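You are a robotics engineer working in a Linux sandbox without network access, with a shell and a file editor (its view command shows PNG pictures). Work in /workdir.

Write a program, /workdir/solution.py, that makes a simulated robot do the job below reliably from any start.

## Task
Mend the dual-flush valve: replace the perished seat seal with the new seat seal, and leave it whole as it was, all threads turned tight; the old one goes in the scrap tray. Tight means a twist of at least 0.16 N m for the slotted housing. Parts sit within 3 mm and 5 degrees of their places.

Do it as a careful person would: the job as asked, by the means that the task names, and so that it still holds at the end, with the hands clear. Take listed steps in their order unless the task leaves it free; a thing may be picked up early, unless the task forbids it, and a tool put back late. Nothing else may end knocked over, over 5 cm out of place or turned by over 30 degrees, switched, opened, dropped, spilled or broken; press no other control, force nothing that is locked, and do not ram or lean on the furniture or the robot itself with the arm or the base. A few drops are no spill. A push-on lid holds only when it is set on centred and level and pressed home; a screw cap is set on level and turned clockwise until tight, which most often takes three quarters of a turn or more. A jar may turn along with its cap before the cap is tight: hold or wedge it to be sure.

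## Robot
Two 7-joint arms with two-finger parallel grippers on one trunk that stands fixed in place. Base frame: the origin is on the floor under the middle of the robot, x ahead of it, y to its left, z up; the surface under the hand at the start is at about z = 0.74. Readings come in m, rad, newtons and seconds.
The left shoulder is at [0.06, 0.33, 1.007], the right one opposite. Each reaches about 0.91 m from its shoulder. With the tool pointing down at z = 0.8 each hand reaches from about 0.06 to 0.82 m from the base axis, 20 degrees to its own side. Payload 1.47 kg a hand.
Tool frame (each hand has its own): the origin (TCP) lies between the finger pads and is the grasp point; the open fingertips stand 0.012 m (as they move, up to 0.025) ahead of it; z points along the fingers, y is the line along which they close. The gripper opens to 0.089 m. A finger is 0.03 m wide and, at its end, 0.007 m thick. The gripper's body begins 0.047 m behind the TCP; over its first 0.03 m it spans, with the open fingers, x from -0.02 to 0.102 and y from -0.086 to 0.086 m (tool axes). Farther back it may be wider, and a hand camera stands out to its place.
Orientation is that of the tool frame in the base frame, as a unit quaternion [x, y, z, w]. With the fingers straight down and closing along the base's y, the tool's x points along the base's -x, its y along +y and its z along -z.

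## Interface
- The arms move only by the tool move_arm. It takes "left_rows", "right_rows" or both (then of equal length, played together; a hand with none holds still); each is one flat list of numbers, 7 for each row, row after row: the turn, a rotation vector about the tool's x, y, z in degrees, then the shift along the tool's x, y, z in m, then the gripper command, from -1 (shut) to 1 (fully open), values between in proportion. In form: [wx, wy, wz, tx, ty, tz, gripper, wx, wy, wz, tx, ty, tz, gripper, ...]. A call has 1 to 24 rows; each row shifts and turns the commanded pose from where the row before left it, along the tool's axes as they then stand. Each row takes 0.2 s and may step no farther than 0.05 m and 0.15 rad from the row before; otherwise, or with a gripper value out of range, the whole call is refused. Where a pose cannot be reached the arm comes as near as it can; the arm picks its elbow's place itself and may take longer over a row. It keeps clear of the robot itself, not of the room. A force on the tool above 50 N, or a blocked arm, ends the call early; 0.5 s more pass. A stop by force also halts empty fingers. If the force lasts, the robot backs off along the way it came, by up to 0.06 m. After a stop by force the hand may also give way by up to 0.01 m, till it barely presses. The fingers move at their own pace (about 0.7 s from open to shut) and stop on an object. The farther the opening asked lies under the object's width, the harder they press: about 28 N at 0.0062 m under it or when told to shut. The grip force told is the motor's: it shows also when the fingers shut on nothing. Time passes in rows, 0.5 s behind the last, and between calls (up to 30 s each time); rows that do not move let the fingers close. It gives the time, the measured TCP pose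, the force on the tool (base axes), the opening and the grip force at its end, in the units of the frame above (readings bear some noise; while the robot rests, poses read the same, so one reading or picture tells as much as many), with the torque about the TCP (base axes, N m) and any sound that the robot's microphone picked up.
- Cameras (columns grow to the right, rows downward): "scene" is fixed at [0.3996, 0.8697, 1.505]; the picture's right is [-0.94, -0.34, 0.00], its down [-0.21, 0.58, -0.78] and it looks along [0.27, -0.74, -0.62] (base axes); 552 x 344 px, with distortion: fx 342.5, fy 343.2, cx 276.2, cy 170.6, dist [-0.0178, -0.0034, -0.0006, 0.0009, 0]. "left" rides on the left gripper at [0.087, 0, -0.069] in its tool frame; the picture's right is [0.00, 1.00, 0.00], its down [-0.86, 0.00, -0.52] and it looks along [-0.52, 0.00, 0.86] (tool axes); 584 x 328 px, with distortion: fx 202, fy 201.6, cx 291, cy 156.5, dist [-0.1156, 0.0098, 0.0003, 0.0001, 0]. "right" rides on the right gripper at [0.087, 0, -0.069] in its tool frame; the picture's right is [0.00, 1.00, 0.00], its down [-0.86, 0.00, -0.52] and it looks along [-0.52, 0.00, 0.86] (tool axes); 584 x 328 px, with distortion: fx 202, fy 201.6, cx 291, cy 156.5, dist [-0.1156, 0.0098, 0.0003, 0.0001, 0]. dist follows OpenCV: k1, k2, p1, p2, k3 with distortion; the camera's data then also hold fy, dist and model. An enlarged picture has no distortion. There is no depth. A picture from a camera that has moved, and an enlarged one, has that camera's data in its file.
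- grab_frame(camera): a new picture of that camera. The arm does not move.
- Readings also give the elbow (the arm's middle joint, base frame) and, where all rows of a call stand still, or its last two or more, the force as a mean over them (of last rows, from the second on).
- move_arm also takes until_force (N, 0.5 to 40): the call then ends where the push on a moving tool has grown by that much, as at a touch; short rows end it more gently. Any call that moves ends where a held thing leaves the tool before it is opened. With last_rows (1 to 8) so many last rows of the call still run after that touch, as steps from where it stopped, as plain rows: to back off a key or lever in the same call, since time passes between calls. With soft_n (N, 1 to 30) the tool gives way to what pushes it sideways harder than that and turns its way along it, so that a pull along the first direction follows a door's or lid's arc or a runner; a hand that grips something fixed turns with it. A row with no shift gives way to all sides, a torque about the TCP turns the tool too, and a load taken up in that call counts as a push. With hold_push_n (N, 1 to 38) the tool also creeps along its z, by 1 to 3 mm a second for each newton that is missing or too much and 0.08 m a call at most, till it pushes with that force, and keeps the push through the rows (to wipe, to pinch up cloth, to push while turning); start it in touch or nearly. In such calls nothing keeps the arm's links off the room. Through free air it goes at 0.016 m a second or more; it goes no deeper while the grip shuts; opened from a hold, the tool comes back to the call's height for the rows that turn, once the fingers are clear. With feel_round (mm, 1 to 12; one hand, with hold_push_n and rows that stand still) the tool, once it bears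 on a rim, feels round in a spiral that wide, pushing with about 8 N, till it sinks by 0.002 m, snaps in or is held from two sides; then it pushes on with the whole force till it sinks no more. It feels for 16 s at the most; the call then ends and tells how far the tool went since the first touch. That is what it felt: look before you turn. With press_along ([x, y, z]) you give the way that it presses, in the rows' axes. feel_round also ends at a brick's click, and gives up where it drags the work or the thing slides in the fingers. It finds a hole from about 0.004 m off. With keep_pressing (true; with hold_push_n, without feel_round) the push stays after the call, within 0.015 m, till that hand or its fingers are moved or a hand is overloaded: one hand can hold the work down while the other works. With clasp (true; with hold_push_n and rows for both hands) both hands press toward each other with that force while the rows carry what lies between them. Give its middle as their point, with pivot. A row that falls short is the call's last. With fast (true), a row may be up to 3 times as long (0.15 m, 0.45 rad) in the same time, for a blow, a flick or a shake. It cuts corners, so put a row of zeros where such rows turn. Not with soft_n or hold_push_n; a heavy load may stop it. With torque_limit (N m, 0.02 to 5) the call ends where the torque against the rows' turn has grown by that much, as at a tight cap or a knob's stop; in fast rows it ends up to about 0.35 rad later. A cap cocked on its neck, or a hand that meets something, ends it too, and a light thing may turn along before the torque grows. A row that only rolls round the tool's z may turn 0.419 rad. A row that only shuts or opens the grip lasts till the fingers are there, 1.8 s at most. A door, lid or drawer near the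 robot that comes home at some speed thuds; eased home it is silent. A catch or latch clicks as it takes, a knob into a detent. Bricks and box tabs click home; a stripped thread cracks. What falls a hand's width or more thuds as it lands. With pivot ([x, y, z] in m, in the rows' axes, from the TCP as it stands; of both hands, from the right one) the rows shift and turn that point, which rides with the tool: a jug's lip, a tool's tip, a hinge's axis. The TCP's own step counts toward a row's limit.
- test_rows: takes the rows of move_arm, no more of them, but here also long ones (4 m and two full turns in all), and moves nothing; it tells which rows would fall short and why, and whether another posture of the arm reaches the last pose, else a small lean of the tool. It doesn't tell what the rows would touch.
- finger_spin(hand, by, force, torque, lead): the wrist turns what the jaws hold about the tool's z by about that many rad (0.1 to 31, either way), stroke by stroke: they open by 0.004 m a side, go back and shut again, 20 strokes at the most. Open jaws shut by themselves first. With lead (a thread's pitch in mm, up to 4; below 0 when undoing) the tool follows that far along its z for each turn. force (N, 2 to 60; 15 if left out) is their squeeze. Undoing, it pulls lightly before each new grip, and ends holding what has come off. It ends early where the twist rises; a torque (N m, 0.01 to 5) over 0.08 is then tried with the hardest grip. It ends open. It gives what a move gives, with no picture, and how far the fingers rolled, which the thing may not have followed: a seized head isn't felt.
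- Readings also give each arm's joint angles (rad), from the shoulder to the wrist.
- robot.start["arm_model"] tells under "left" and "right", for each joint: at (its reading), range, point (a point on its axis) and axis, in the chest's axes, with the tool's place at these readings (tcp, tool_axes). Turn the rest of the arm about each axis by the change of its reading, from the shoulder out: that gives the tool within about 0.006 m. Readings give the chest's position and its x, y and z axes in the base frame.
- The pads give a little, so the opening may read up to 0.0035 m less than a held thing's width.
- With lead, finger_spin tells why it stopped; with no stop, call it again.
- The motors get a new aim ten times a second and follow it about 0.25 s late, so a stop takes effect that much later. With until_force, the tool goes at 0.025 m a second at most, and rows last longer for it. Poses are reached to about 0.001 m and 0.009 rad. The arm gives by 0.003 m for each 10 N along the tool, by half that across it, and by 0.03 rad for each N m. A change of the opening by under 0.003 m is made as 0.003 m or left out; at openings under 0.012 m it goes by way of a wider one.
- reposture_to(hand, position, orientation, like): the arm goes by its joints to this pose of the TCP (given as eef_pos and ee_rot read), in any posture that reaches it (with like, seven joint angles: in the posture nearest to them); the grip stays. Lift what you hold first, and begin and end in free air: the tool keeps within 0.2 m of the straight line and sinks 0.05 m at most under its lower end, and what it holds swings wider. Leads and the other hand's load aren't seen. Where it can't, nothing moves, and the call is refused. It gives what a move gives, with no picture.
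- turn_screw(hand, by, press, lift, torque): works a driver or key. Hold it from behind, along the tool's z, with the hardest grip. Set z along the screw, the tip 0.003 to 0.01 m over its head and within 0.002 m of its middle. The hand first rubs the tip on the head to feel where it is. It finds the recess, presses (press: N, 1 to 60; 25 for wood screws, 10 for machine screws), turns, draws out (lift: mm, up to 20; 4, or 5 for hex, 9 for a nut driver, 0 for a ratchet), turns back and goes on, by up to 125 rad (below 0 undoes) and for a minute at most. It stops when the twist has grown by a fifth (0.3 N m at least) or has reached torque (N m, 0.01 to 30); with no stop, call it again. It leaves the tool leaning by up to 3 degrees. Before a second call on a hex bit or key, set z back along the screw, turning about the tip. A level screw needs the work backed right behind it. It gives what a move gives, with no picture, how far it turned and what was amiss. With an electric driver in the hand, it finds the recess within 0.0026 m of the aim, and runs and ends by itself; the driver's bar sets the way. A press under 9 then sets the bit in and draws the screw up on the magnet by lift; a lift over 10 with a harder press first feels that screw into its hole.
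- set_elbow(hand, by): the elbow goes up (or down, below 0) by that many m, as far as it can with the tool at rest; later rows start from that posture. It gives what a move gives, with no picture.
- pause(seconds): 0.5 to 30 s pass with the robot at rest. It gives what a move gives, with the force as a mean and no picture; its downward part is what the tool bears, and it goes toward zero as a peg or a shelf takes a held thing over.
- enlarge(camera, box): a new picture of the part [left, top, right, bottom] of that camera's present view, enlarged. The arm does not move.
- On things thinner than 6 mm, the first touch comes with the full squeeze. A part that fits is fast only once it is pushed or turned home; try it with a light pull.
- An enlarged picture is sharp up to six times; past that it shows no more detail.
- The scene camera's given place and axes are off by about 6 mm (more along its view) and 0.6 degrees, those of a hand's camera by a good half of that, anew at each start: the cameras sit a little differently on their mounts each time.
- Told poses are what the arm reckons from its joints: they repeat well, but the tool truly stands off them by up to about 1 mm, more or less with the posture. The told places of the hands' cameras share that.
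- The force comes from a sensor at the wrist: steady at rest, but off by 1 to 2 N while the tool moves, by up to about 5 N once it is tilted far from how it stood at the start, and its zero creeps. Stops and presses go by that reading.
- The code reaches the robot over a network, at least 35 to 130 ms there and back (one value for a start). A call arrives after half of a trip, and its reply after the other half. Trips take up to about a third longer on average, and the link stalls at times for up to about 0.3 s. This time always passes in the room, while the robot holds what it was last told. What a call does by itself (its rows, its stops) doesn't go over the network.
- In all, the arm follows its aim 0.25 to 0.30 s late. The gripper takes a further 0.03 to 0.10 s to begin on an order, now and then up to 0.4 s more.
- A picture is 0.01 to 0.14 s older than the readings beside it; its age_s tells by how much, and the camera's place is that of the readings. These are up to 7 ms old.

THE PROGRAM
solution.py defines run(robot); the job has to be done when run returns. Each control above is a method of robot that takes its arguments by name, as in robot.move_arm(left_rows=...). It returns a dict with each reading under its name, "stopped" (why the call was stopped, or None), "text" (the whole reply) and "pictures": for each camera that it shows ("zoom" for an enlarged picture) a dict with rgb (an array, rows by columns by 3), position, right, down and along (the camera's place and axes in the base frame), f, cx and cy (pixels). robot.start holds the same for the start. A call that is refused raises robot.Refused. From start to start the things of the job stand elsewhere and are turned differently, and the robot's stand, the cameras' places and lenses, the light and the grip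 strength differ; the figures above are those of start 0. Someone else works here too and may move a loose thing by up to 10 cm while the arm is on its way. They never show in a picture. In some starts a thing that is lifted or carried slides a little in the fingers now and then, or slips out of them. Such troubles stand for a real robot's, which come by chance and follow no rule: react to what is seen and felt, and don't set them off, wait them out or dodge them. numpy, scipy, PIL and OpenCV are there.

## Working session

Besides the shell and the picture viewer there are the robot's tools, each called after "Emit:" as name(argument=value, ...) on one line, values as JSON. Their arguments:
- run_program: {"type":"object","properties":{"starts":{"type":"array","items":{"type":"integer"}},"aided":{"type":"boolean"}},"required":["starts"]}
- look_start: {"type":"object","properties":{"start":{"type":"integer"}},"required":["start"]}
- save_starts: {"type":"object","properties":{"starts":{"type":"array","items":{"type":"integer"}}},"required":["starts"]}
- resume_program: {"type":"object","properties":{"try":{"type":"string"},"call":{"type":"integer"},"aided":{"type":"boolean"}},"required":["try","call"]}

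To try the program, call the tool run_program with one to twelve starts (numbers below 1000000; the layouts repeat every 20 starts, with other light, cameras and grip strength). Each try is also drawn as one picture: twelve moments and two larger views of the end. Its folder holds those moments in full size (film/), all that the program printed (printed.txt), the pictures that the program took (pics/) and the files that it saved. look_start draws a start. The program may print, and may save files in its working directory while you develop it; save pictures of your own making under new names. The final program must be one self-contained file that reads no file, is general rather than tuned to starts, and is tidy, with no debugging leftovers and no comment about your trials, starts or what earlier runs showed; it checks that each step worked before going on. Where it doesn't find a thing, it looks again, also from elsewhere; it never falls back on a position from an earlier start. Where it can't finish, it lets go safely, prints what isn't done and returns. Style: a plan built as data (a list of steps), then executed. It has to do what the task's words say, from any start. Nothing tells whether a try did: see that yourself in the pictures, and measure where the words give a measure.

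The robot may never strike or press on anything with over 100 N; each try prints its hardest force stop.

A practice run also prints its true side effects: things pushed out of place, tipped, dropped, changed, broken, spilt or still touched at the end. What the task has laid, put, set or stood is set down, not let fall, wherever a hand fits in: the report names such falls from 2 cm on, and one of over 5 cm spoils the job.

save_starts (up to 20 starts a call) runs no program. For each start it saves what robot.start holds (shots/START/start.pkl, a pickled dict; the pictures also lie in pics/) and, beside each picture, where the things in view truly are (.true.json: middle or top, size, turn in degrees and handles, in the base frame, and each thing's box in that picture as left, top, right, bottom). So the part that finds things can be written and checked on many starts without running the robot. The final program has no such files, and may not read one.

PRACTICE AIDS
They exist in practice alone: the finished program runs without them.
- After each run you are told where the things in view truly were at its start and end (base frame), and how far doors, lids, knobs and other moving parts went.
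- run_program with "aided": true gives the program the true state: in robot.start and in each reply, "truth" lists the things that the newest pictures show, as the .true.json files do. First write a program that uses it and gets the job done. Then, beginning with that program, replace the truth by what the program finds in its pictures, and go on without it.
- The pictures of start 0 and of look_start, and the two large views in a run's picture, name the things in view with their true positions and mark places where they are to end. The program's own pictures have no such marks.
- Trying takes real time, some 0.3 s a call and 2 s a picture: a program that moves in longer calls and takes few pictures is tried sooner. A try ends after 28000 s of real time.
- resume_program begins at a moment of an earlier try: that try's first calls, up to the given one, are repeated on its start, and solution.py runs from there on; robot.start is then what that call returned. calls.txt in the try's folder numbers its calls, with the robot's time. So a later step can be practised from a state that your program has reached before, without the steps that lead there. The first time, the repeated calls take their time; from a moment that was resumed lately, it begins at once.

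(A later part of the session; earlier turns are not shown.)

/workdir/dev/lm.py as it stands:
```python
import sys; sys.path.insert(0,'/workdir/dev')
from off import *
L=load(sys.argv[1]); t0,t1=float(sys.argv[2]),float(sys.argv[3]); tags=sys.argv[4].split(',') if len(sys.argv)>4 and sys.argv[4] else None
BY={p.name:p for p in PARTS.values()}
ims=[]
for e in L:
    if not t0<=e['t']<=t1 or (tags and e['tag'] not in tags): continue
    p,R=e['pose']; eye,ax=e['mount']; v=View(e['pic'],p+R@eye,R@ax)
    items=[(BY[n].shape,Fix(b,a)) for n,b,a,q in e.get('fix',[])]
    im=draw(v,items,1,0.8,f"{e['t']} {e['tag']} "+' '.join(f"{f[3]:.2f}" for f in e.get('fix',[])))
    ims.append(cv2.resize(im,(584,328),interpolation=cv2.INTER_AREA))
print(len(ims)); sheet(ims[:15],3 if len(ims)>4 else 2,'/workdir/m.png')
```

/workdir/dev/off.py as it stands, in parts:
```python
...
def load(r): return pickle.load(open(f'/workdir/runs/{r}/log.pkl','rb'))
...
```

View /workdir/m.png

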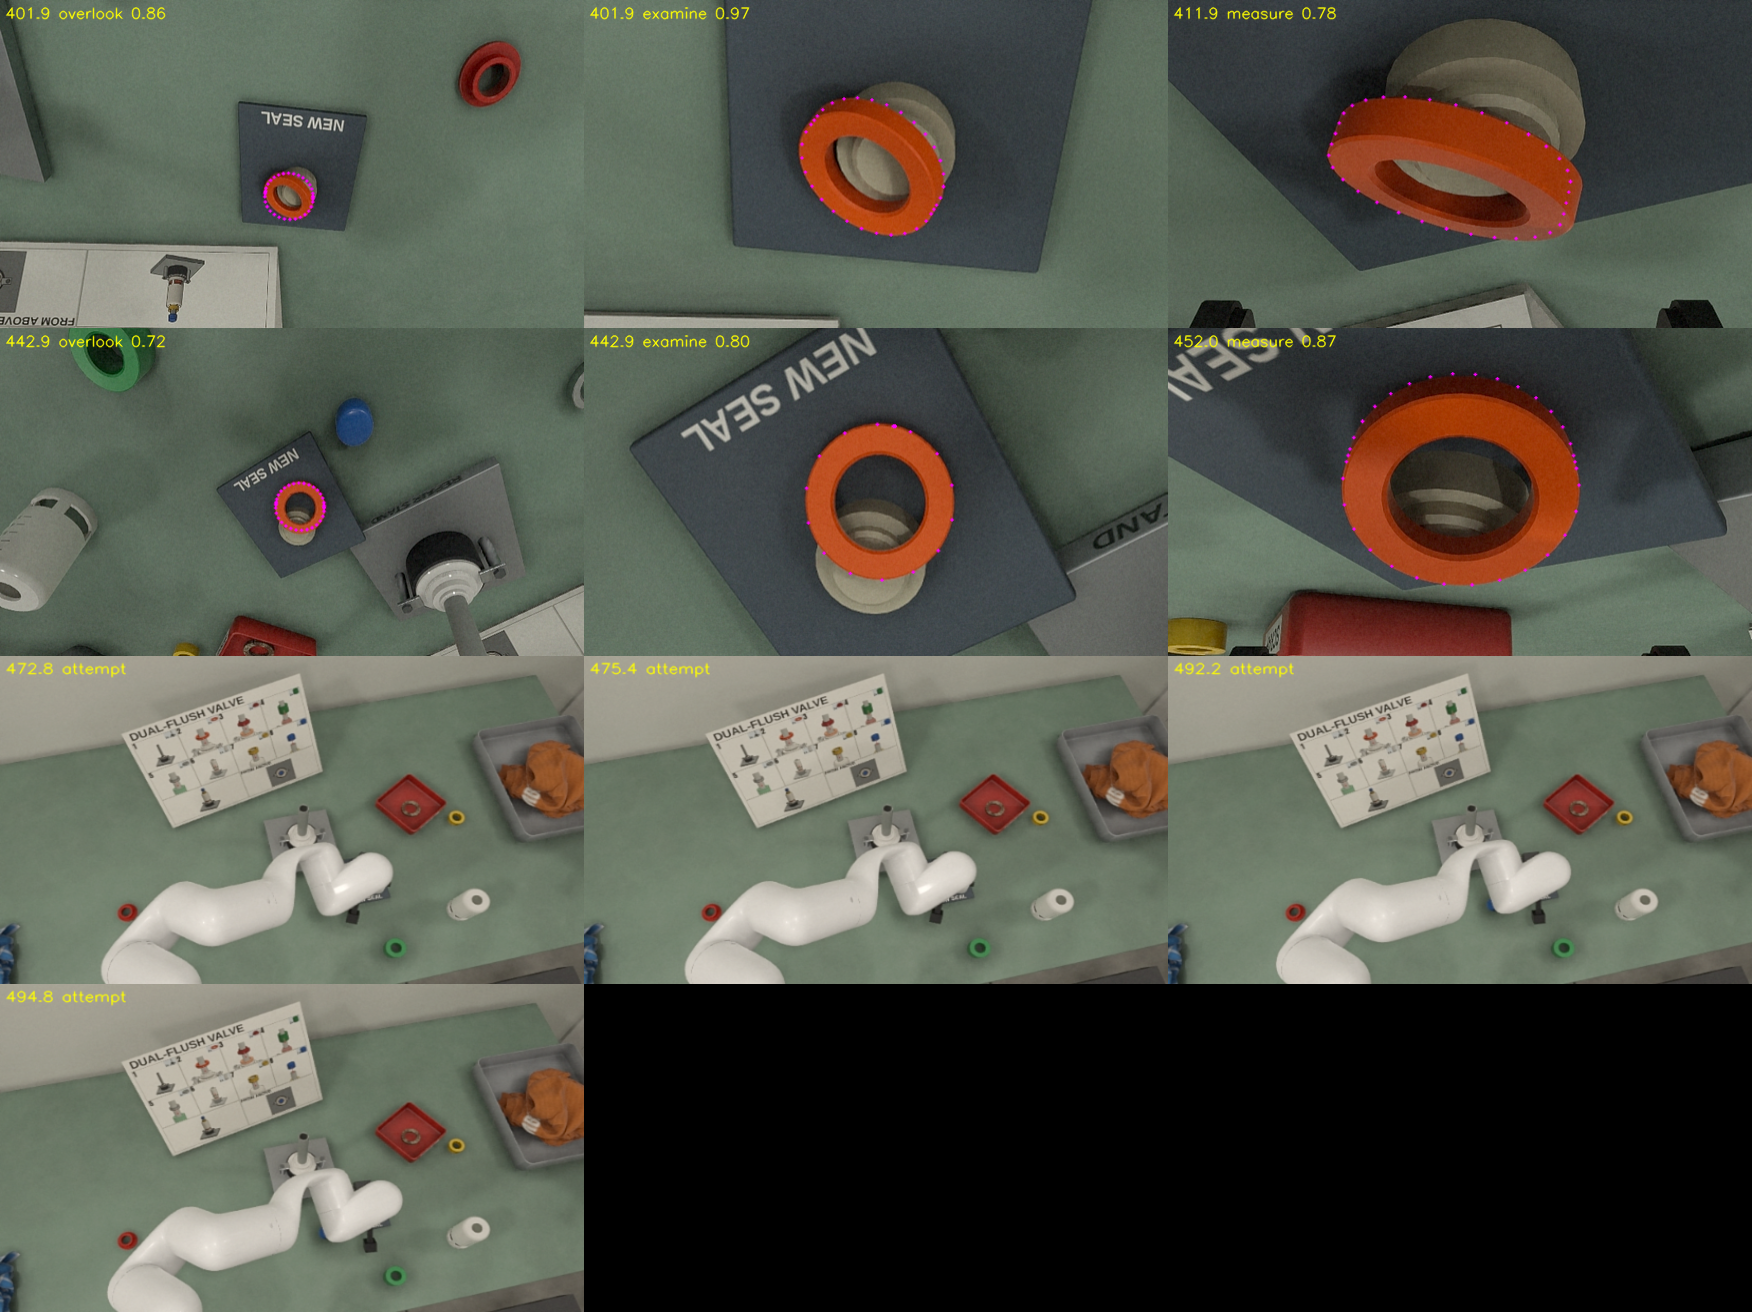

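```bash
cd /workdir; ls runs/048_start107; cat runs/048_start107/printed.txt; python3 - <<'E'
import pickle,numpy as np
L=pickle.load(open('runs/048_start107/log.pkl','rb'))
for e in L:
    t=e['truth'].get('new seal board')
    if t and (e['t']<20 or e['t']>360): print(e['t'],e['tag'],t)
E
```

```text
calls.pkl
calls.txt
dev.txt
film
film.png
log.pkl
pics
printed.txt
solution.py
states.pkl
Trouble while trying to take off the ballast ring: stopped in row 15 (left hand): the held thing left the tool; the commanded pose is now the measured one
Trouble while trying to fit the new seal: stopped in row 1 (left hand): the held thing left the tool; the commanded pose is now the measured one
Trouble while trying to fit the new seal: something is in the hand's way
Trouble while getting clear: something is in the hand's way
Trouble while trying to fit the float: the half-flush float isn't where it seemed to be
The valve is mended.
369.3 follow_valve {'name': 'new seal board', 'centre': [0.632, 0.37, 0.75], 'size': [0.11, 0.12, 0.021], 'yaw': -82.0, 'tilt': 0, 'foot_top_z': [0.74, 0.761]}
372.6 overlook {'name': 'new seal board', 'centre': [0.632, 0.37, 0.75], 'size': [0.11, 0.12, 0.021], 'yaw': -82.0, 'tilt': 0, 'foot_top_z': [0.74, 0.761]}
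372.6 examine {'name': 'new seal board', 'centre': [0.632, 0.37, 0.75], 'size': [0.11, 0.12, 0.021], 'yaw': -82.0, 'tilt': 0, 'foot_top_z': [0.74, 0.761]}
381.1 measure {'name': 'new seal board', 'centre': [0.632, 0.37, 0.75], 'size': [0.11, 0.12, 0.021], 'yaw': -82.0, 'tilt': 0, 'foot_top_z': [0.74, 0.761]}
388.1 attempt {'name': 'new seal board', 'centre': [0.632, 0.37, 0.75], 'size': [0.11, 0.12, 0.021], 'yaw': -82.0, 'tilt': 0, 'foot_top_z': [0.74, 0.761]}
390.7 attempt {'name': 'new seal board', 'centre': [0.632, 0.37, 0.75], 'size': [0.11, 0.12, 0.021], 'yaw': -82.0, 'tilt': 0, 'foot_top_z': [0.74, 0.761]}
399.5 follow_valve {'name': 'new seal board', 'centre': [0.632, 0.37, 0.75], 'size': [0.11, 0.12, 0.021], 'yaw': -82.0, 'tilt': 0, 'foot_top_z': [0.74, 0.761]}
401.9 overlook {'name': 'new seal board', 'centre': [0.632, 0.37, 0.75], 'size': [0.11, 0.12, 0.021], 'yaw': -82.0, 'tilt': 0, 'foot_top_z': [0.74, 0.761]}
401.9 examine {'name': 'new seal board', 'centre': [0.632, 0.37, 0.75], 'size': [0.11, 0.12, 0.021], 'yaw': -82.0, 'tilt': 0, 'foot_top_z': [0.74, 0.761]}
411.9 measure {'name': 'new seal board', 'centre': [0.632, 0.37, 0.75], 'size': [0.11, 0.12, 0.021], 'yaw': -82.0, 'tilt': 0, 'foot_top_z': [0.74, 0.761]}
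442.9 overlook {'name': 'new seal board', 'centre': [0.476, -0.05, 0.76], 'size': [0.11, 0.12, 0.021], 'yaw': -92.0, 'tilt': 9, 'foot_top_z': [0.74, 0.78]}
442.9 examine {'name': 'new seal board', 'centre': [0.476, -0.05, 0.76], 'size': [0.11, 0.12, 0.021], 'yaw': -92.0, 'tilt': 9, 'foot_top_z': [0.74, 0.78]}
452.0 measure {'name': 'new seal board', 'centre': [0.476, -0.05, 0.76], 'size': [0.11, 0.12, 0.021], 'yaw': -92.0, 'tilt': 9, 'foot_top_z': [0.74, 0.78]}
472.8 attempt {'name': 'new seal board', 'centre': [0.475, -0.057, 0.76], 'size': [0.11, 0.12, 0.021], 'yaw': -91.0, 'tilt': 9, 'foot_top_z': [0.74, 0.78]}
475.4 attempt {'name': 'new seal board', 'centre': [0.475, -0.057, 0.76], 'size': [0.11, 0.12, 0.021], 'yaw': -91.0, 'tilt': 9, 'foot_top_z': [0.74, 0.78]}
492.2 attempt {'name': 'new seal board', 'centre': [0.475, -0.057, 0.76], 'size': [0.11, 0.12, 0.021], 'yaw': -90.0, 'tilt': 9, 'foot_top_z': [0.74, 0.78]}
494.8 attempt {'name': 'new seal board', 'centre': [0.475, -0.057, 0.76], 'size': [0.11, 0.12, 0.021], 'yaw': -90.0, 'tilt': 9, 'foot_top_z': [0.74, 0.78]}
524.5 follow_valve {'name': 'new seal board', 'centre': [0.475, -0.057, 0.76], 'size': [0.11, 0.12, 0.021], 'yaw': -90.0, 'tilt': 9, 'foot_top_z': [0.74, 0.78]}
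527.4 overlook {'name': 'new seal board', 'centre': [0.475, -0.057, 0.76], 'size': [0.11, 0.12, 0.021], 'yaw': -90.0, 'tilt': 9, 'foot_top_z': [0.74, 0.78]}
527.4 examine {'name': 'new seal board', 'centre': [0.475, -0.057, 0.76], 'size': [0.11, 0.12, 0.021], 'yaw': -90.0, 'tilt': 9, 'foot_top_z': [0.74, 0.78]}
536.9 measure {'name': 'new seal board', 'centre': [0.475, -0.057, 0.76], 'size': [0.11, 0.12, 0.021], 'yaw': -90.0, 'tilt': 9, 'foot_top_z': [0.74, 0.78]}
543.1 gauge {'name': 'new seal board', 'centre': [0.475, -0.057, 0.76], 'size': [0.11, 0.12, 0.021], 'yaw': -90.0, 'tilt': 9, 'foot_top_z': [0.74, 0.78]}
549.1 gauge {'name': 'new seal board', 'centre': [0.475, -0.057, 0.76], 'size': [0.11, 0.12, 0.021], 'yaw': -90.0, 'tilt': 9, 'foot_top_z': [0.74, 0.78]}
571.1 measure_on_tube {'name': 'new seal board', 'centre': [0.475, -0.057, 0.76], 'size': [0.11, 0.12, 0.021], 'yaw': -90.0, 'tilt': 9, 'foot_top_z': [0.74, 0.78]}
600.5 gauge {'name': 'new seal board', 'centre': [0.475, -0.057, 0.76], 'size': [0.11, 0.12, 0.021], 'yaw': -90.0, 'tilt': 9, 'foot_top_z': [0.74, 0.78]}
630.9 measure_on_tube {'name': 'new seal board', 'centre': [0.475, -0.057, 0.76], 'size': [0.11, 0.12, 0.021], 'yaw': -90.0, 'tilt': 9, 'foot_top_z': [0.74, 0.78]}
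637.7 overlook {'name': 'new seal board', 'centre': [0.475, -0.057, 0.76], 'size': [0.11, 0.12, 0.021], 'yaw': -90.0, 'tilt': 9, 'foot_top_z': [0.74, 0.78]}
637.7 examine {'name': 'new seal board', 'centre': [0.475, -0.057, 0.76], 'size': [0.11, 0.12, 0.021], 'yaw': -90.0, 'tilt': 9, 'foot_top_z': [0.74, 0.78]}
645.9 measure {'name': 'new seal board', 'centre': [0.475, -0.057, 0.76], 'size': [0.11, 0.12, 0.021], 'yaw': -90.0, 'tilt': 9, 'foot_top_z': [0.74, 0.78]}
654.2 follow_valve {'name': 'new seal board', 'centre': [0.475, -0.057, 0.76], 'size': [0.11, 0.12, 0.021], 'yaw': -90.0, 'tilt': 9, 'foot_top_z': [0.74, 0.78]}
657.0 overlook {'name': 'new seal board', 'centre': [0.475, -0.057, 0.76], 'size': [0.11, 0.12, 0.021], 'yaw': -90.0, 'tilt': 9, 'foot_top_z': [0.74, 0.78]}
657.0 examine {'name': 'new seal board', 'centre': [0.475, -0.057, 0.76], 'size': [0.11, 0.12, 0.021], 'yaw': -90.0, 'tilt': 9, 'foot_top_z': [0.74, 0.78]}
666.4 measure {'name': 'new seal board', 'centre': [0.475, -0.057, 0.76], 'size': [0.11, 0.12, 0.021], 'yaw': -90.0, 'tilt': 9, 'foot_top_z': [0.74, 0.78]}
675.4 gauge {'name': 'new seal board', 'centre': [0.475, -0.057, 0.76], 'size': [0.11, 0.12, 0.021], 'yaw': -90.0, 'tilt': 9, 'foot_top_z': [0.74, 0.78]}
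681.3 gauge {'name': 'new seal board', 'centre': [0.475, -0.057, 0.76], 'size': [0.11, 0.12, 0.021], 'yaw': -90.0, 'tilt': 9, 'foot_top_z': [0.74, 0.78]}
702.1 measure_on_tube {'name': 'new seal board', 'centre': [0.475, -0.057, 0.76], 'size': [0.11, 0.12, 0.021], 'yaw': -90.0, 'tilt': 9, 'foot_top_z': [0.74, 0.78]}
705.5 overlook {'name': 'new seal board', 'centre': [0.475, -0.057, 0.76], 'size': [0.11, 0.12, 0.021], 'yaw': -90.0, 'tilt': 9, 'foot_top_z': [0.74, 0.78]}
705.5 examine {'name': 'new seal board', 'centre': [0.475, -0.057, 0.76], 'size': [0.11, 0.12, 0.021], 'yaw': -90.0, 'tilt': 9, 'foot_top_z': [0.74, 0.78]}
714.1 measure {'name': 'new seal board', 'centre': [0.475, -0.057, 0.76], 'size': [0.11, 0.12, 0.021], 'yaw': -90.0, 'tilt': 9, 'foot_top_z': [0.74, 0.78]}
722.1 gauge {'name': 'new seal board', 'centre': [0.475, -0.057, 0.76], 'size': [0.11, 0.12, 0.021], 'yaw': -90.0, 'tilt': 9, 'foot_top_z': [0.74, 0.78]}
727.9 gauge {'name': 'new seal board', 'centre': [0.475, -0.057, 0.76], 'size': [0.11, 0.12, 0.021], 'yaw': -90.0, 'tilt': 9, 'foot_top_z': [0.74, 0.78]}
745.3 measure_on_tube {'name': 'new seal board', 'centre': [0.475, -0.057, 0.76], 'size': [0.11, 0.12, 0.021], 'yaw': -90.0, 'tilt': 9, 'foot_top_z': [0.74, 0.78]}
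749.1 overlook {'name': 'new seal board', 'centre': [0.475, -0.057, 0.76], 'size': [0.11, 0.12, 0.021], 'yaw': -90.0, 'tilt': 9, 'foot_top_z': [0.74, 0.78]}
749.1 examine {'name': 'new seal board', 'centre': [0.475, -0.057, 0.76], 'size': [0.11, 0.12, 0.021], 'yaw': -90.0, 'tilt': 9, 'foot_top_z': [0.74, 0.78]}
762.8 measure {'name': 'new seal board', 'centre': [0.475, -0.057, 0.76], 'size': [0.11, 0.12, 0.021], 'yaw': -90.0, 'tilt': 9, 'foot_top_z': [0.74, 0.78]}
771.4 gauge {'name': 'new seal board', 'centre': [0.475, -0.057, 0.76], 'size': [0.11, 0.12, 0.021], 'yaw': -90.0, 'tilt': 9, 'foot_top_z': [0.74, 0.78]}
778.0 gauge {'name': 'new seal board', 'centre': [0.475, -0.057, 0.76], 'size': [0.11, 0.12, 0.021], 'yaw': -90.0, 'tilt': 9, 'foot_top_z': [0.74, 0.78]}
858.8 overlook {'name': 'new seal board', 'centre': [0.475, -0.057, 0.76], 'size': [0.11, 0.12, 0.021], 'yaw': -90.0, 'tilt': 9, 'foot_top_z': [0.74, 0.78]}
860.3 lookouts {'name': 'new seal board', 'centre': [0.475, -0.057, 0.76], 'size': [0.11, 0.12, 0.021], 'yaw': -90.0, 'tilt': 9, 'foot_top_z': [0.74, 0.78]}
862.5 examine {'name': 'new seal board', 'centre': [0.475, -0.057, 0.76], 'size': [0.11, 0.12, 0.021], 'yaw': -90.0, 'tilt': 9, 'foot_top_z': [0.74, 0.78]}
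878.1 measure {'name': 'new seal board', 'centre': [0.475, -0.057, 0.76], 'size': [0.11, 0.12, 0.021], 'yaw': -90.0, 'tilt': 9, 'foot_top_z': [0.74, 0.78]}
885.7 gauge {'name': 'new seal board', 'centre': [0.475, -0.057, 0.76], 'size': [0.11, 0.12, 0.021], 'yaw': -90.0, 'tilt': 9, 'foot_top_z': [0.74, 0.78]}
894.2 gauge {'name': 'new seal board', 'centre': [0.475, -0.057, 0.76], 'size': [0.11, 0.12, 0.021], 'yaw': -90.0, 'tilt': 9, 'foot_top_z': [0.74, 0.78]}
908.1 measure_on_tube {'name': 'new seal board', 'centre': [0.475, -0.057, 0.76], 'size': [0.11, 0.12, 0.021], 'yaw': -90.0, 'tilt': 9, 'foot_top_z': [0.74, 0.78]}
916.5 overlook {'name': 'new seal board', 'centre': [0.475, -0.057, 0.76], 'size': [0.11, 0.12, 0.021], 'yaw': -90.0, 'tilt': 9, 'foot_top_z': [0.74, 0.78]}
916.5 examine {'name': 'new seal board', 'centre': [0.475, -0.057, 0.76], 'size': [0.11, 0.12, 0.021], 'yaw': -90.0, 'tilt': 9, 'foot_top_z': [0.74, 0.78]}
926.7 measure {'name': 'new seal board', 'centre': [0.475, -0.057, 0.76], 'size': [0.11, 0.12, 0.021], 'yaw': -90.0, 'tilt': 9, 'foot_top_z': [0.74, 0.78]}
934.1 gauge {'name': 'new seal board', 'centre': [0.475, -0.057, 0.76], 'size': [0.11, 0.12, 0.021], 'yaw': -90.0, 'tilt': 9, 'foot_top_z': [0.74, 0.78]}
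939.4 gauge {'name': 'new seal board', 'centre': [0.475, -0.057, 0.76], 'size': [0.11, 0.12, 0.021], 'yaw': -90.0, 'tilt': 9, 'foot_top_z': [0.74, 0.78]}
960.7 measure_on_tube {'name': 'new seal board', 'centre': [0.475, -0.057, 0.76], 'size': [0.11, 0.12, 0.021], 'yaw': -90.0, 'tilt': 9, 'foot_top_z': [0.74, 0.78]}
```

View /workdir/runs/048_start107/film.png

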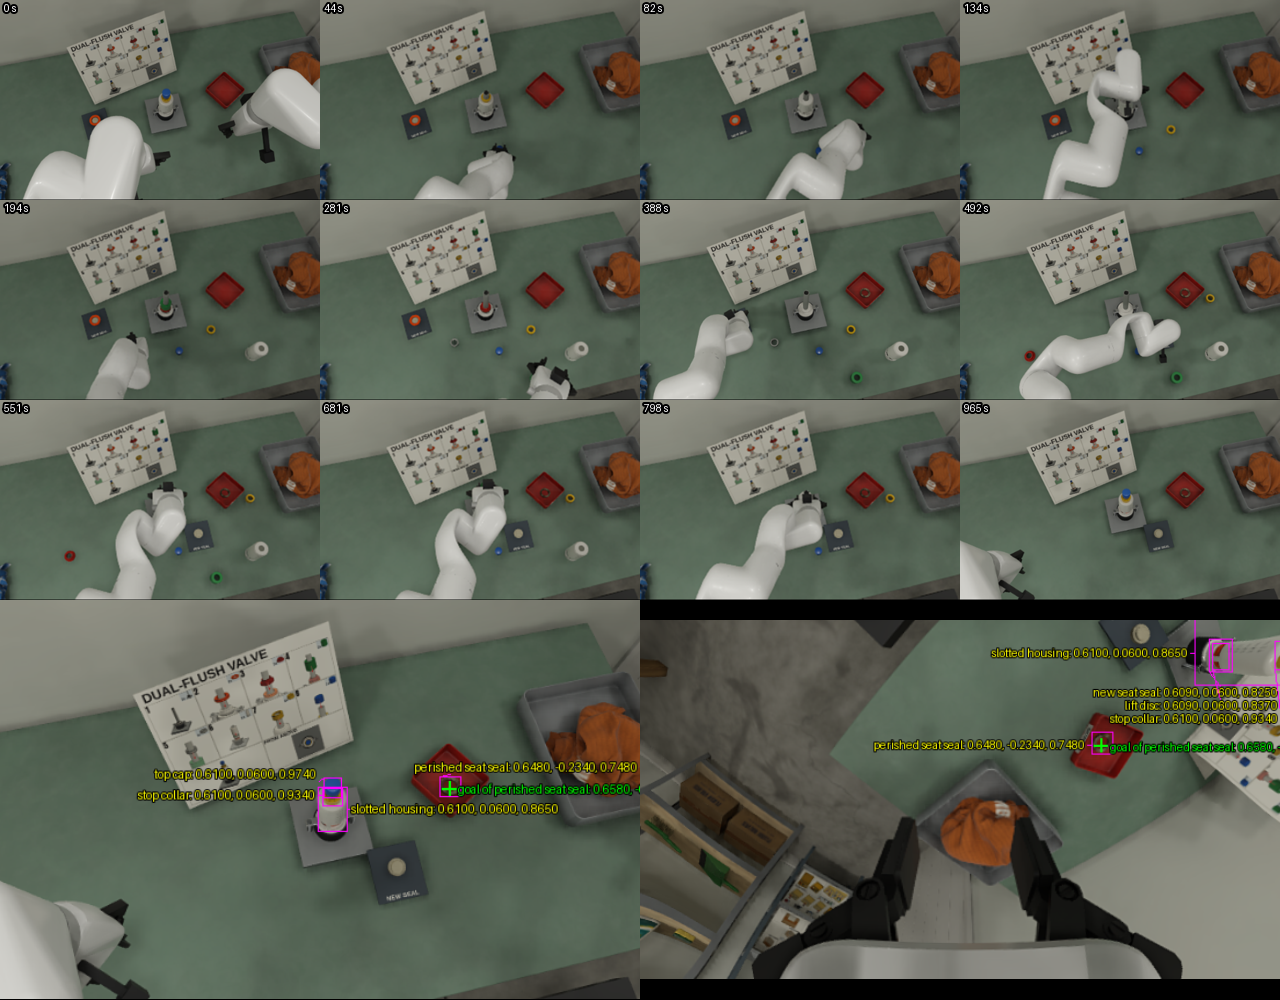

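```bash
cd /workdir; cat > dev/fixt.py <<'E'
"""did any fitting (not a valve part) end away from where it was first seen?"""
import sys,glob,pickle,numpy as np
P={'top cap','stop collar','slotted housing','ballast ring','half-flush float','lift disc','perished seat seal','new seat seal'}
for pre in sys.argv[1:]:
  n=0
  for f in sorted(glob.glob(f'/workdir/runs/{pre}*/log.pkl')):
    L=pickle.load(open(f,'rb')); first={}; last={}
    for e in L:
        for k,t in e['truth'].items():
            if k not in P: first.setdefault(k,t); last[k]=t
    n+=bool(first)
    for k in first:
        a,b=(np.array(x.get('centre',x.get('top'))) for x in (first[k],last[k]))
        dy=(last[k].get('yaw',0)-first[k].get('yaw',0)+90)%180-90
        if np.linalg.norm(a-b)>0.008 or abs(dy)>8: print(f.split('/')[3],k,np.round((b-a)*1e3),dy,last[k].get('tilt'))
  print(pre,n,'runs with truth', sorted(first) if n else '')
E
python3 dev/fixt.py 03 04; python3 dev/lm.py 048_start111 520 625
```

```text
031_start0 scrap [ -2. -24.   0.] 5.0 None
031_start0 scrap tray [ -2. -24.   0.] 5.0 0
031_start0 work t-shirt [  1.   0. -10.] 0 None
031_start10 new seal board [ 24. -14.   0.] -2.0 0
031_start6 work t-shirt [ 5. -7.  0.] 0 None
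038_start0 scrap [ 6. -7.  0.] 2.0 None
038_start0 scrap tray [ 6. -7.  0.] 2.0 0
038_start10 dual-flush valve leaflet [46.  7.  0.] 4.0 0
038_start7 dual-flush valve leaflet [50. 13.  0.] -1.0 0
038_start9 dual-flush valve leaflet [12.  1.  0.] 2.0 0
039_start15 new seal board [  6. -76.   0.] 0.0 0
039_start2 dual-flush valve leaflet [38. 15.  0.] 5.0 0
039_start6 dual-flush valve leaflet [15. -3.  0.] -4.0 0
03 90 runs with truth ['dual-flush valve leaflet', 'laundry tub', 'new seal board', 'repair stand', 'scrap', 'scrap tray', 'work t-shirt']
044_start100 scrap [ 5. -8.  0.] 0.0 None
044_start100 scrap tray [ 5. -8.  0.] 0.0 0
044_start100 new seal board [ -95. -140.    0.] 21.0 0
044_start98 scrap [  8. -19.   0.] -5.0 None
044_start98 scrap tray [  8. -19.   0.] -5.0 0
048_start107 new seal board [-157. -427.   10.] -8.0 9
048_start111 new seal board [-272. -343.    0.] -51.0 0
04 66 runs with truth ['dual-flush valve leaflet', 'new seal board', 'repair stand', 'scrap', 'scrap tray', 'work t-shirt']
18
```

View /workdir/m.png

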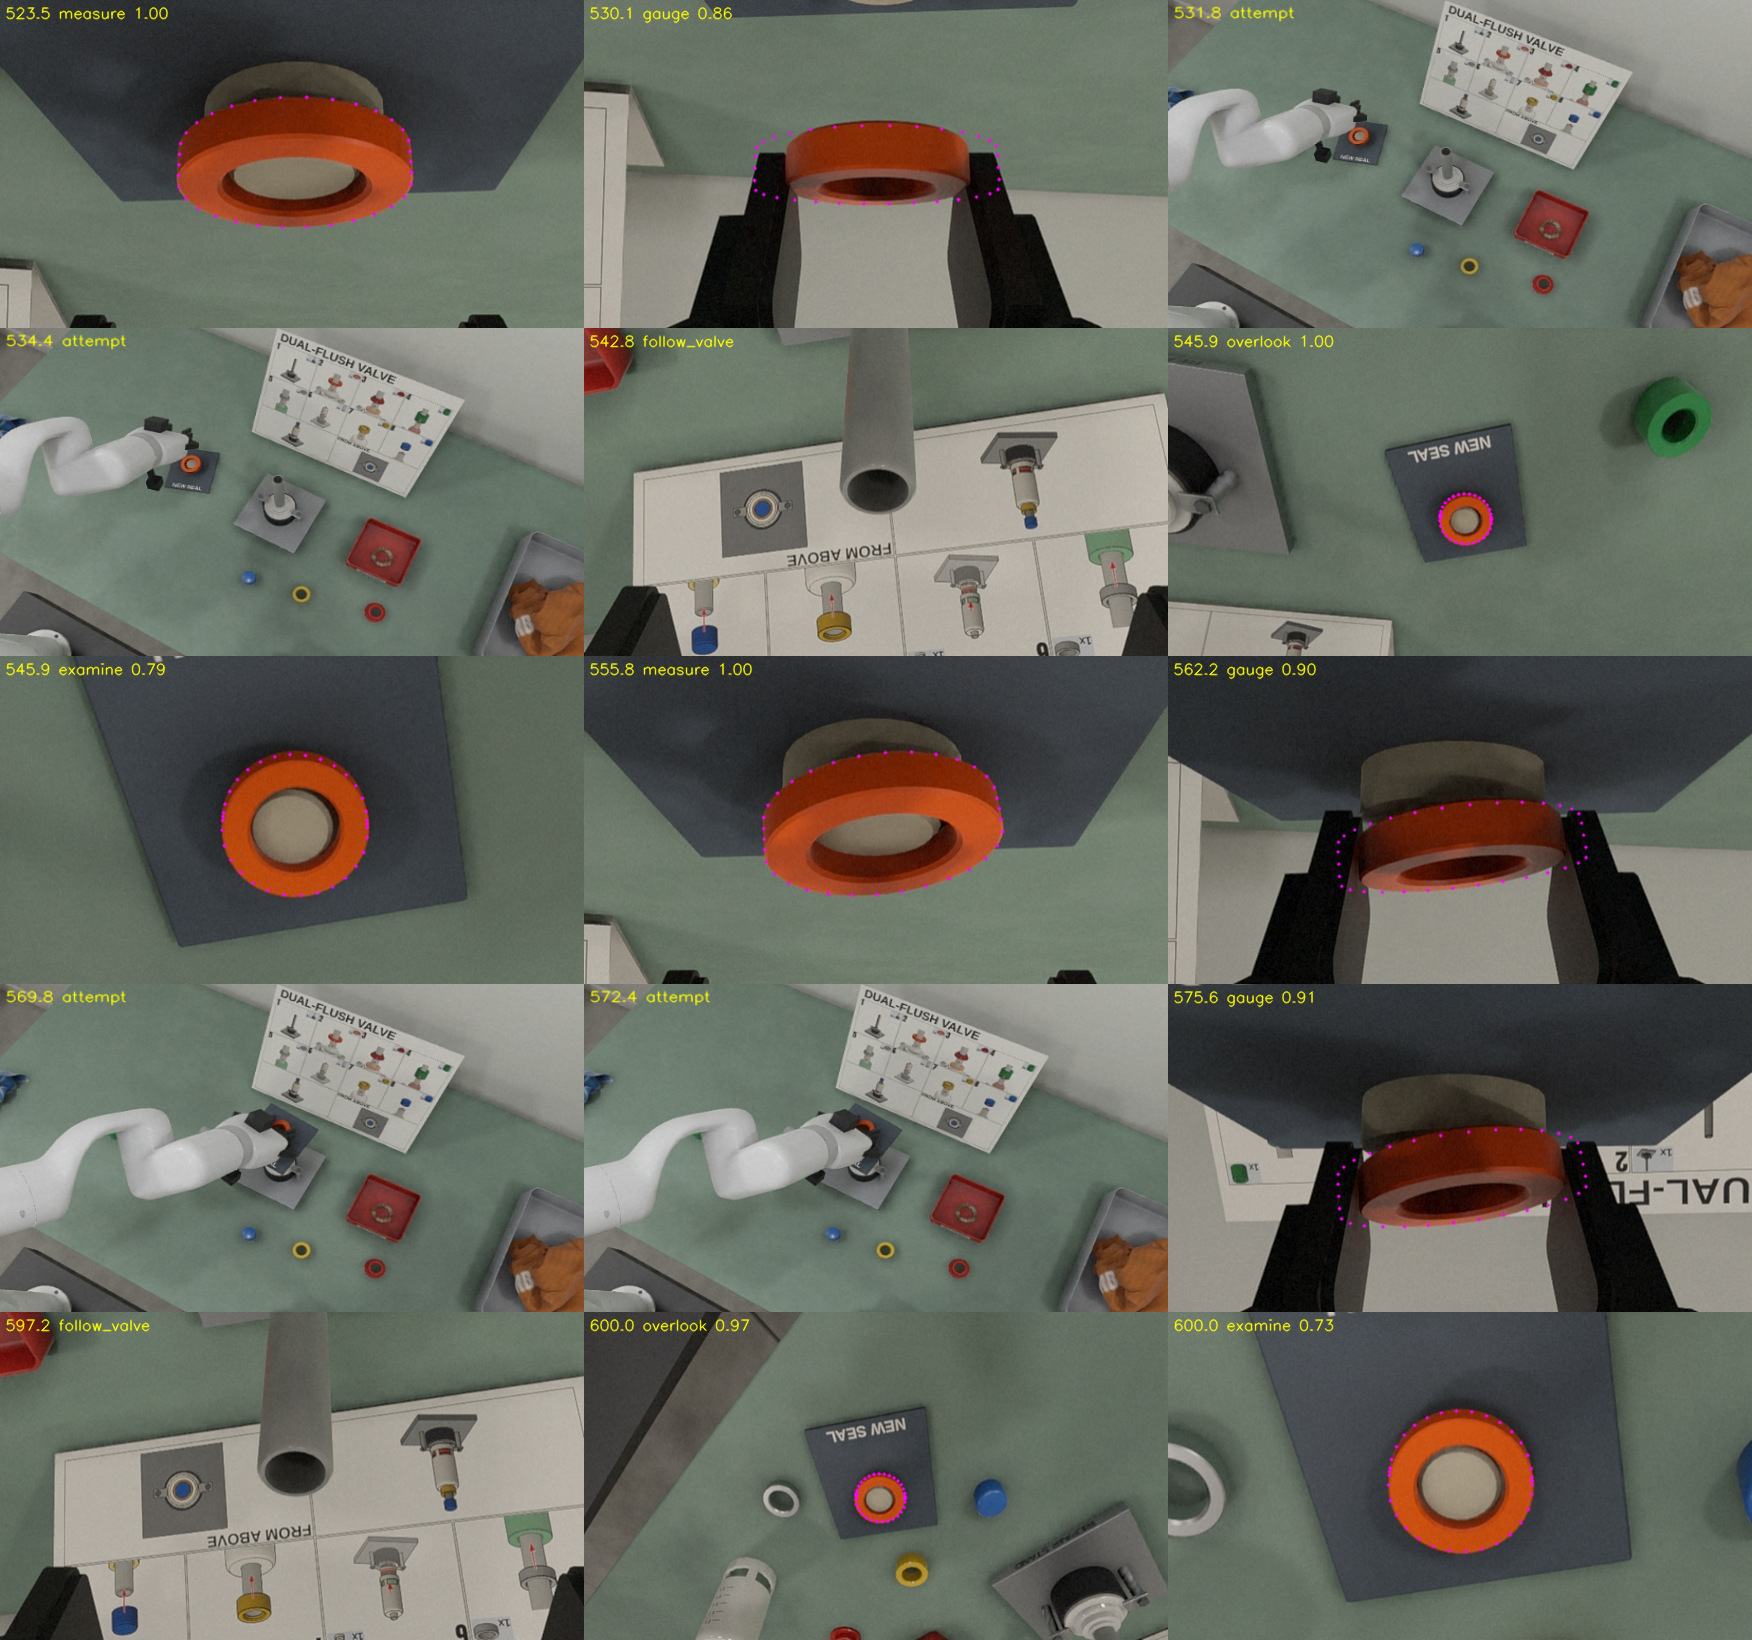

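```bash
cd /workdir; ls runs/047_start107/film; python3 - <<'E'
import cv2,numpy as np,glob
rows=[]
for s in range(107,119):
    f=sorted(glob.glob(f'runs/047_start{s}/film/*'))
    f=[x for x in f if x.endswith(('png','jpg'))]
    a=cv2.imread(f'runs/047_start{s}/pics/000_scene.png'); F=cv2.imread(f'runs/047_start{s}/film.png'); b=F[600:1000,:640]
    im=np.hstack([cv2.resize(a,(320,200)),cv2.resize(b,(320,200),interpolation=cv2.INTER_AREA)]); cv2.putText(im,str(s),(5,190),0,0.7,(0,255,255),2); rows.append(im)
cv2.imwrite('m.png',np.vstack([np.hstack(rows[i:i+3]) for i in range(0,12,3)]))
E
python3 - <<'E'
import pickle,glob,numpy as np
for f in sorted(glob.glob('/workdir/runs/04[4-8]*/calls.pkl')):
    C=pickle.load(open(f,'rb')); out=[]
    for i,(n,st,k,rep) in enumerate(C):
        if st=='fit the new seal' and n=='move_arm':
            for s in ('left','right'):
                prev=[c for c in C[:i] if s+'_finger_gap' in c[3]][-1][3]
                if rep[s+'_gripper_force']>3 and prev[s+'_gripper_force']<1:
                    nxt=[c[3] for c in C[i+1:i+8] if s+'_finger_gap' in c[3] and c[0]=='move_arm'][:2]
                    out.append(' '.join(f"{r[s+'_finger_gap']*1e3:.1f}/{r[s+'_gripper_force']:.0f}/{r[s+'_contact_force'][2]:.1f}" for r in [prev,rep]+nxt))
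    print(f.split('/')[3],' | '.join(out))
E
```

```text
00_0s.png
01_42s.png
02_67s.png
03_100s.png
04_127s.png
05_178s.png
06_222s.png
07_314s.png
08_394s.png
09_545s.png
10_643s.png
11_724s.png
044_start100 65.6/0/-0.2 48.0/28/0.3 35.6/0/-0.3 64.4/0/-0.3 | 64.4/0/-0.5 47.6/28/-0.1 36.4/6/-0.3 36.4/6/-0.3
044_start102 64.7/0/-0.2 48.1/28/-0.2 36.5/6/-0.5 36.5/5/-0.6
044_start106 
044_start92 
044_start93 64.8/0/-1.2 47.7/28/-1.0 36.0/6/-1.0 36.0/5/-1.3 | 64.8/0/0.0 36.0/6/2.5 36.0/5/-0.1 36.0/5/-0.2 | 64.8/0/0.0 36.3/6/2.5 36.3/6/-0.2 36.3/6/-0.4
044_start95 64.8/0/-0.3 47.6/28/-0.3 36.4/6/-0.4 36.4/5/-0.2 | 64.8/0/-0.2 39.5/16/-0.5 65.5/0/-0.4 65.5/0/-0.4 | 65.5/0/-0.5 36.0/6/2.3 36.0/6/-0.7 36.0/6/-0.4
044_start96 64.8/0/0.5 47.5/28/0.4 36.5/5/-0.1 36.5/5/0.3
044_start97 
044_start98 64.8/0/0.8 47.5/28/0.5 36.0/6/0.6 36.4/5/0.7 | 64.8/0/0.4 36.0/6/3.5 36.0/5/0.5 36.0/5/0.5
044_start99 
045_start12 64.8/0/0.1 47.1/26/0.4 36.3/5/0.2 35.7/6/-0.4
045_start13 64.7/0/1.1 47.3/28/2.7 36.1/5/1.0 36.1/5/0.7
045_start15 64.8/0/0.1 47.5/28/0.3 36.5/5/0.4 36.5/6/-0.1
045_start16 65.6/0/1.1 47.3/27/1.3 35.2/6/1.1 35.2/6/0.9
045_start17 64.9/0/1.2 48.1/25/1.3 36.7/5/1.5 36.7/5/1.0
045_start18 64.8/0/-0.2 47.6/26/0.1 36.4/5/-0.4 35.6/6/-0.1
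045_start92 64.8/0/-0.4 47.3/28/-0.4 36.4/5/-1.2 36.0/5/-0.6
045_start93 64.8/0/-0.9 47.1/28/-0.8 36.0/5/-0.7 36.0/5/-1.0
045_start95 65.5/0/-0.1 47.9/28/0.2 35.7/5/-0.2 35.7/6/-0.7
045_start96 64.8/0/-0.2 47.5/28/0.0 36.5/6/-0.2 36.5/5/-0.1
045_start97 64.6/0/0.4 48.0/24/1.0 36.8/5/0.0 36.8/5/-0.1
045_start99 64.8/0/-0.9 46.8/23/-0.4 36.4/5/-0.7 36.4/5/-0.7
046_start100 64.8/0/0.0 48.0/28/0.5 36.8/6/-1.1 36.4/5/-0.2
046_start11 65.7/0/-0.1 47.7/27/0.3 36.9/4/0.1 36.9/5/-0.8
046_start13 64.7/0/1.0 47.3/28/1.1 36.1/5/0.8 36.1/5/0.7
046_start18 64.8/0/-0.4 48.0/26/0.1 36.4/6/-0.6 35.6/6/-0.1
046_start31 65.6/0/0.3 47.6/28/0.8 35.2/6/0.3 35.2/6/0.4
046_start33 64.8/0/-0.1 47.2/28/0.1 36.0/6/-0.2 36.0/5/-0.1
046_start38 64.8/0/0.4 46.7/28/0.3 36.4/6/0.1 36.4/5/0.5
046_start53 64.8/0/0.1 47.2/28/0.1 36.0/5/-0.2 36.0/5/0.0
046_start67 64.4/0/0.8 47.2/23/0.7 36.4/5/0.9 36.0/5/0.2
046_start7 65.6/0/0.1 47.3/28/0.2 36.7/5/-0.6 36.3/4/0.2
046_start73 64.7/0/1.0 47.3/22/1.4 36.5/5/0.5 36.0/6/0.4
046_start97 64.6/0/0.0 47.7/24/0.1 35.8/5/-0.2 36.8/6/-0.3
048_start107 65.5/0/-0.5 47.3/26/-0.3 34.5/0/-0.4 65.3/0/-0.5 | 64.8/0/0.2 47.3/27/1.2 47.3/27/-1.5 47.3/27/-1.3 | 64.8/0/1.2 36.7/6/4.4 36.5/6/0.8 36.7/6/0.7 | 65.5/0/1.5 36.5/6/3.0 36.5/6/1.8 36.5/5/1.4
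048_start110 64.7/0/-0.8 47.6/28/-0.7 36.4/5/-1.1 36.4/5/-1.5
048_start111 65.5/0/-0.4 47.6/28/-0.4 36.0/5/-0.6 35.3/0/-0.5 | 64.8/0/-0.4 48.3/28/-0.2 40.3/16/-1.8 40.9/17/-1.8 | 64.8/0/-0.5 47.9/28/-0.5 36.7/5/-0.7 36.7/5/-0.6
048_start112 64.8/0/0.1 47.2/28/0.1 36.0/5/0.0 36.0/5/-0.1
048_start113 64.8/0/0.2 47.4/26/0.2 35.9/5/-0.1 35.9/5/-0.1
```

View /workdir/m.png

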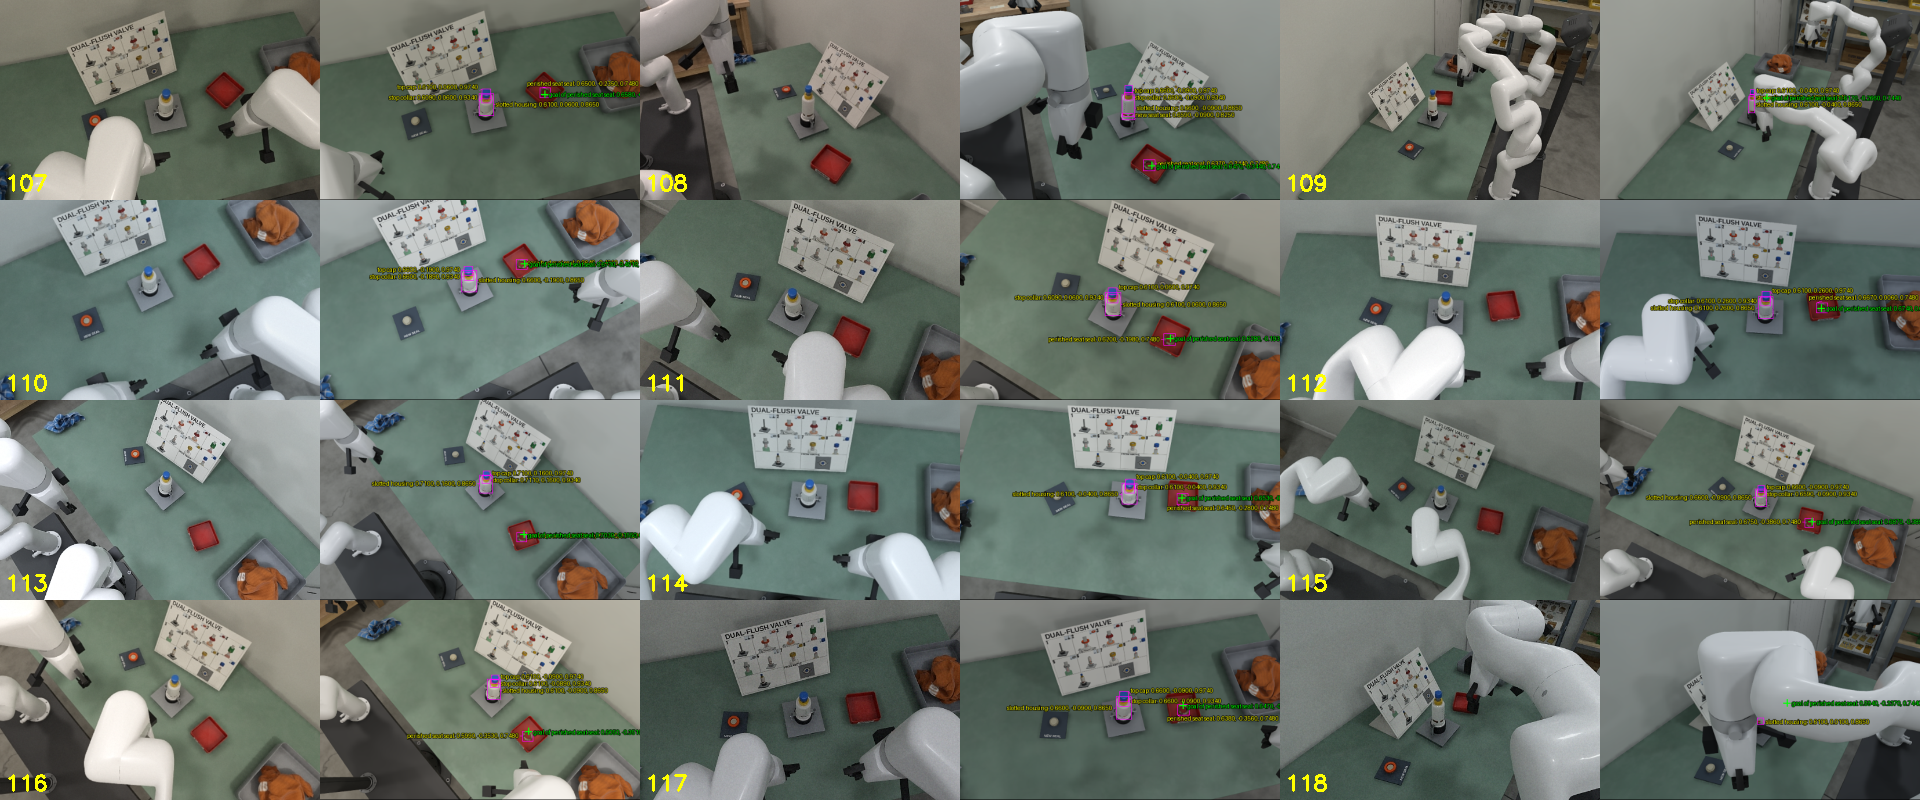

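```bash
cd /workdir; python3 dev/lm.py 048_start110 400 660 examine,measure; grep -h -A1 "hand perished" runs/04[4-8]*/dev.txt | grep -o "gf.*" | sort | uniq -c | sort -k3 -n | awk '{printf "%s(%s) ",$3,$1}'
```

```text
19
10.0(1) 10.5(1) 10.6(1) 10.7(1) 10.9(4) 11.0(1) 11.1(6) 11.2(2) 11.3(4) 11.4(1) 11.5(1) 11.6(1) 11.8(1) 11.9(1) 12.0(1) 12.2(2) 12.4(4) 12.5(1) 12.6(3) 12.7(1) 12.9(1) 13.1(1) 13.3(1) 13.4(1) 13.6(1) 
```

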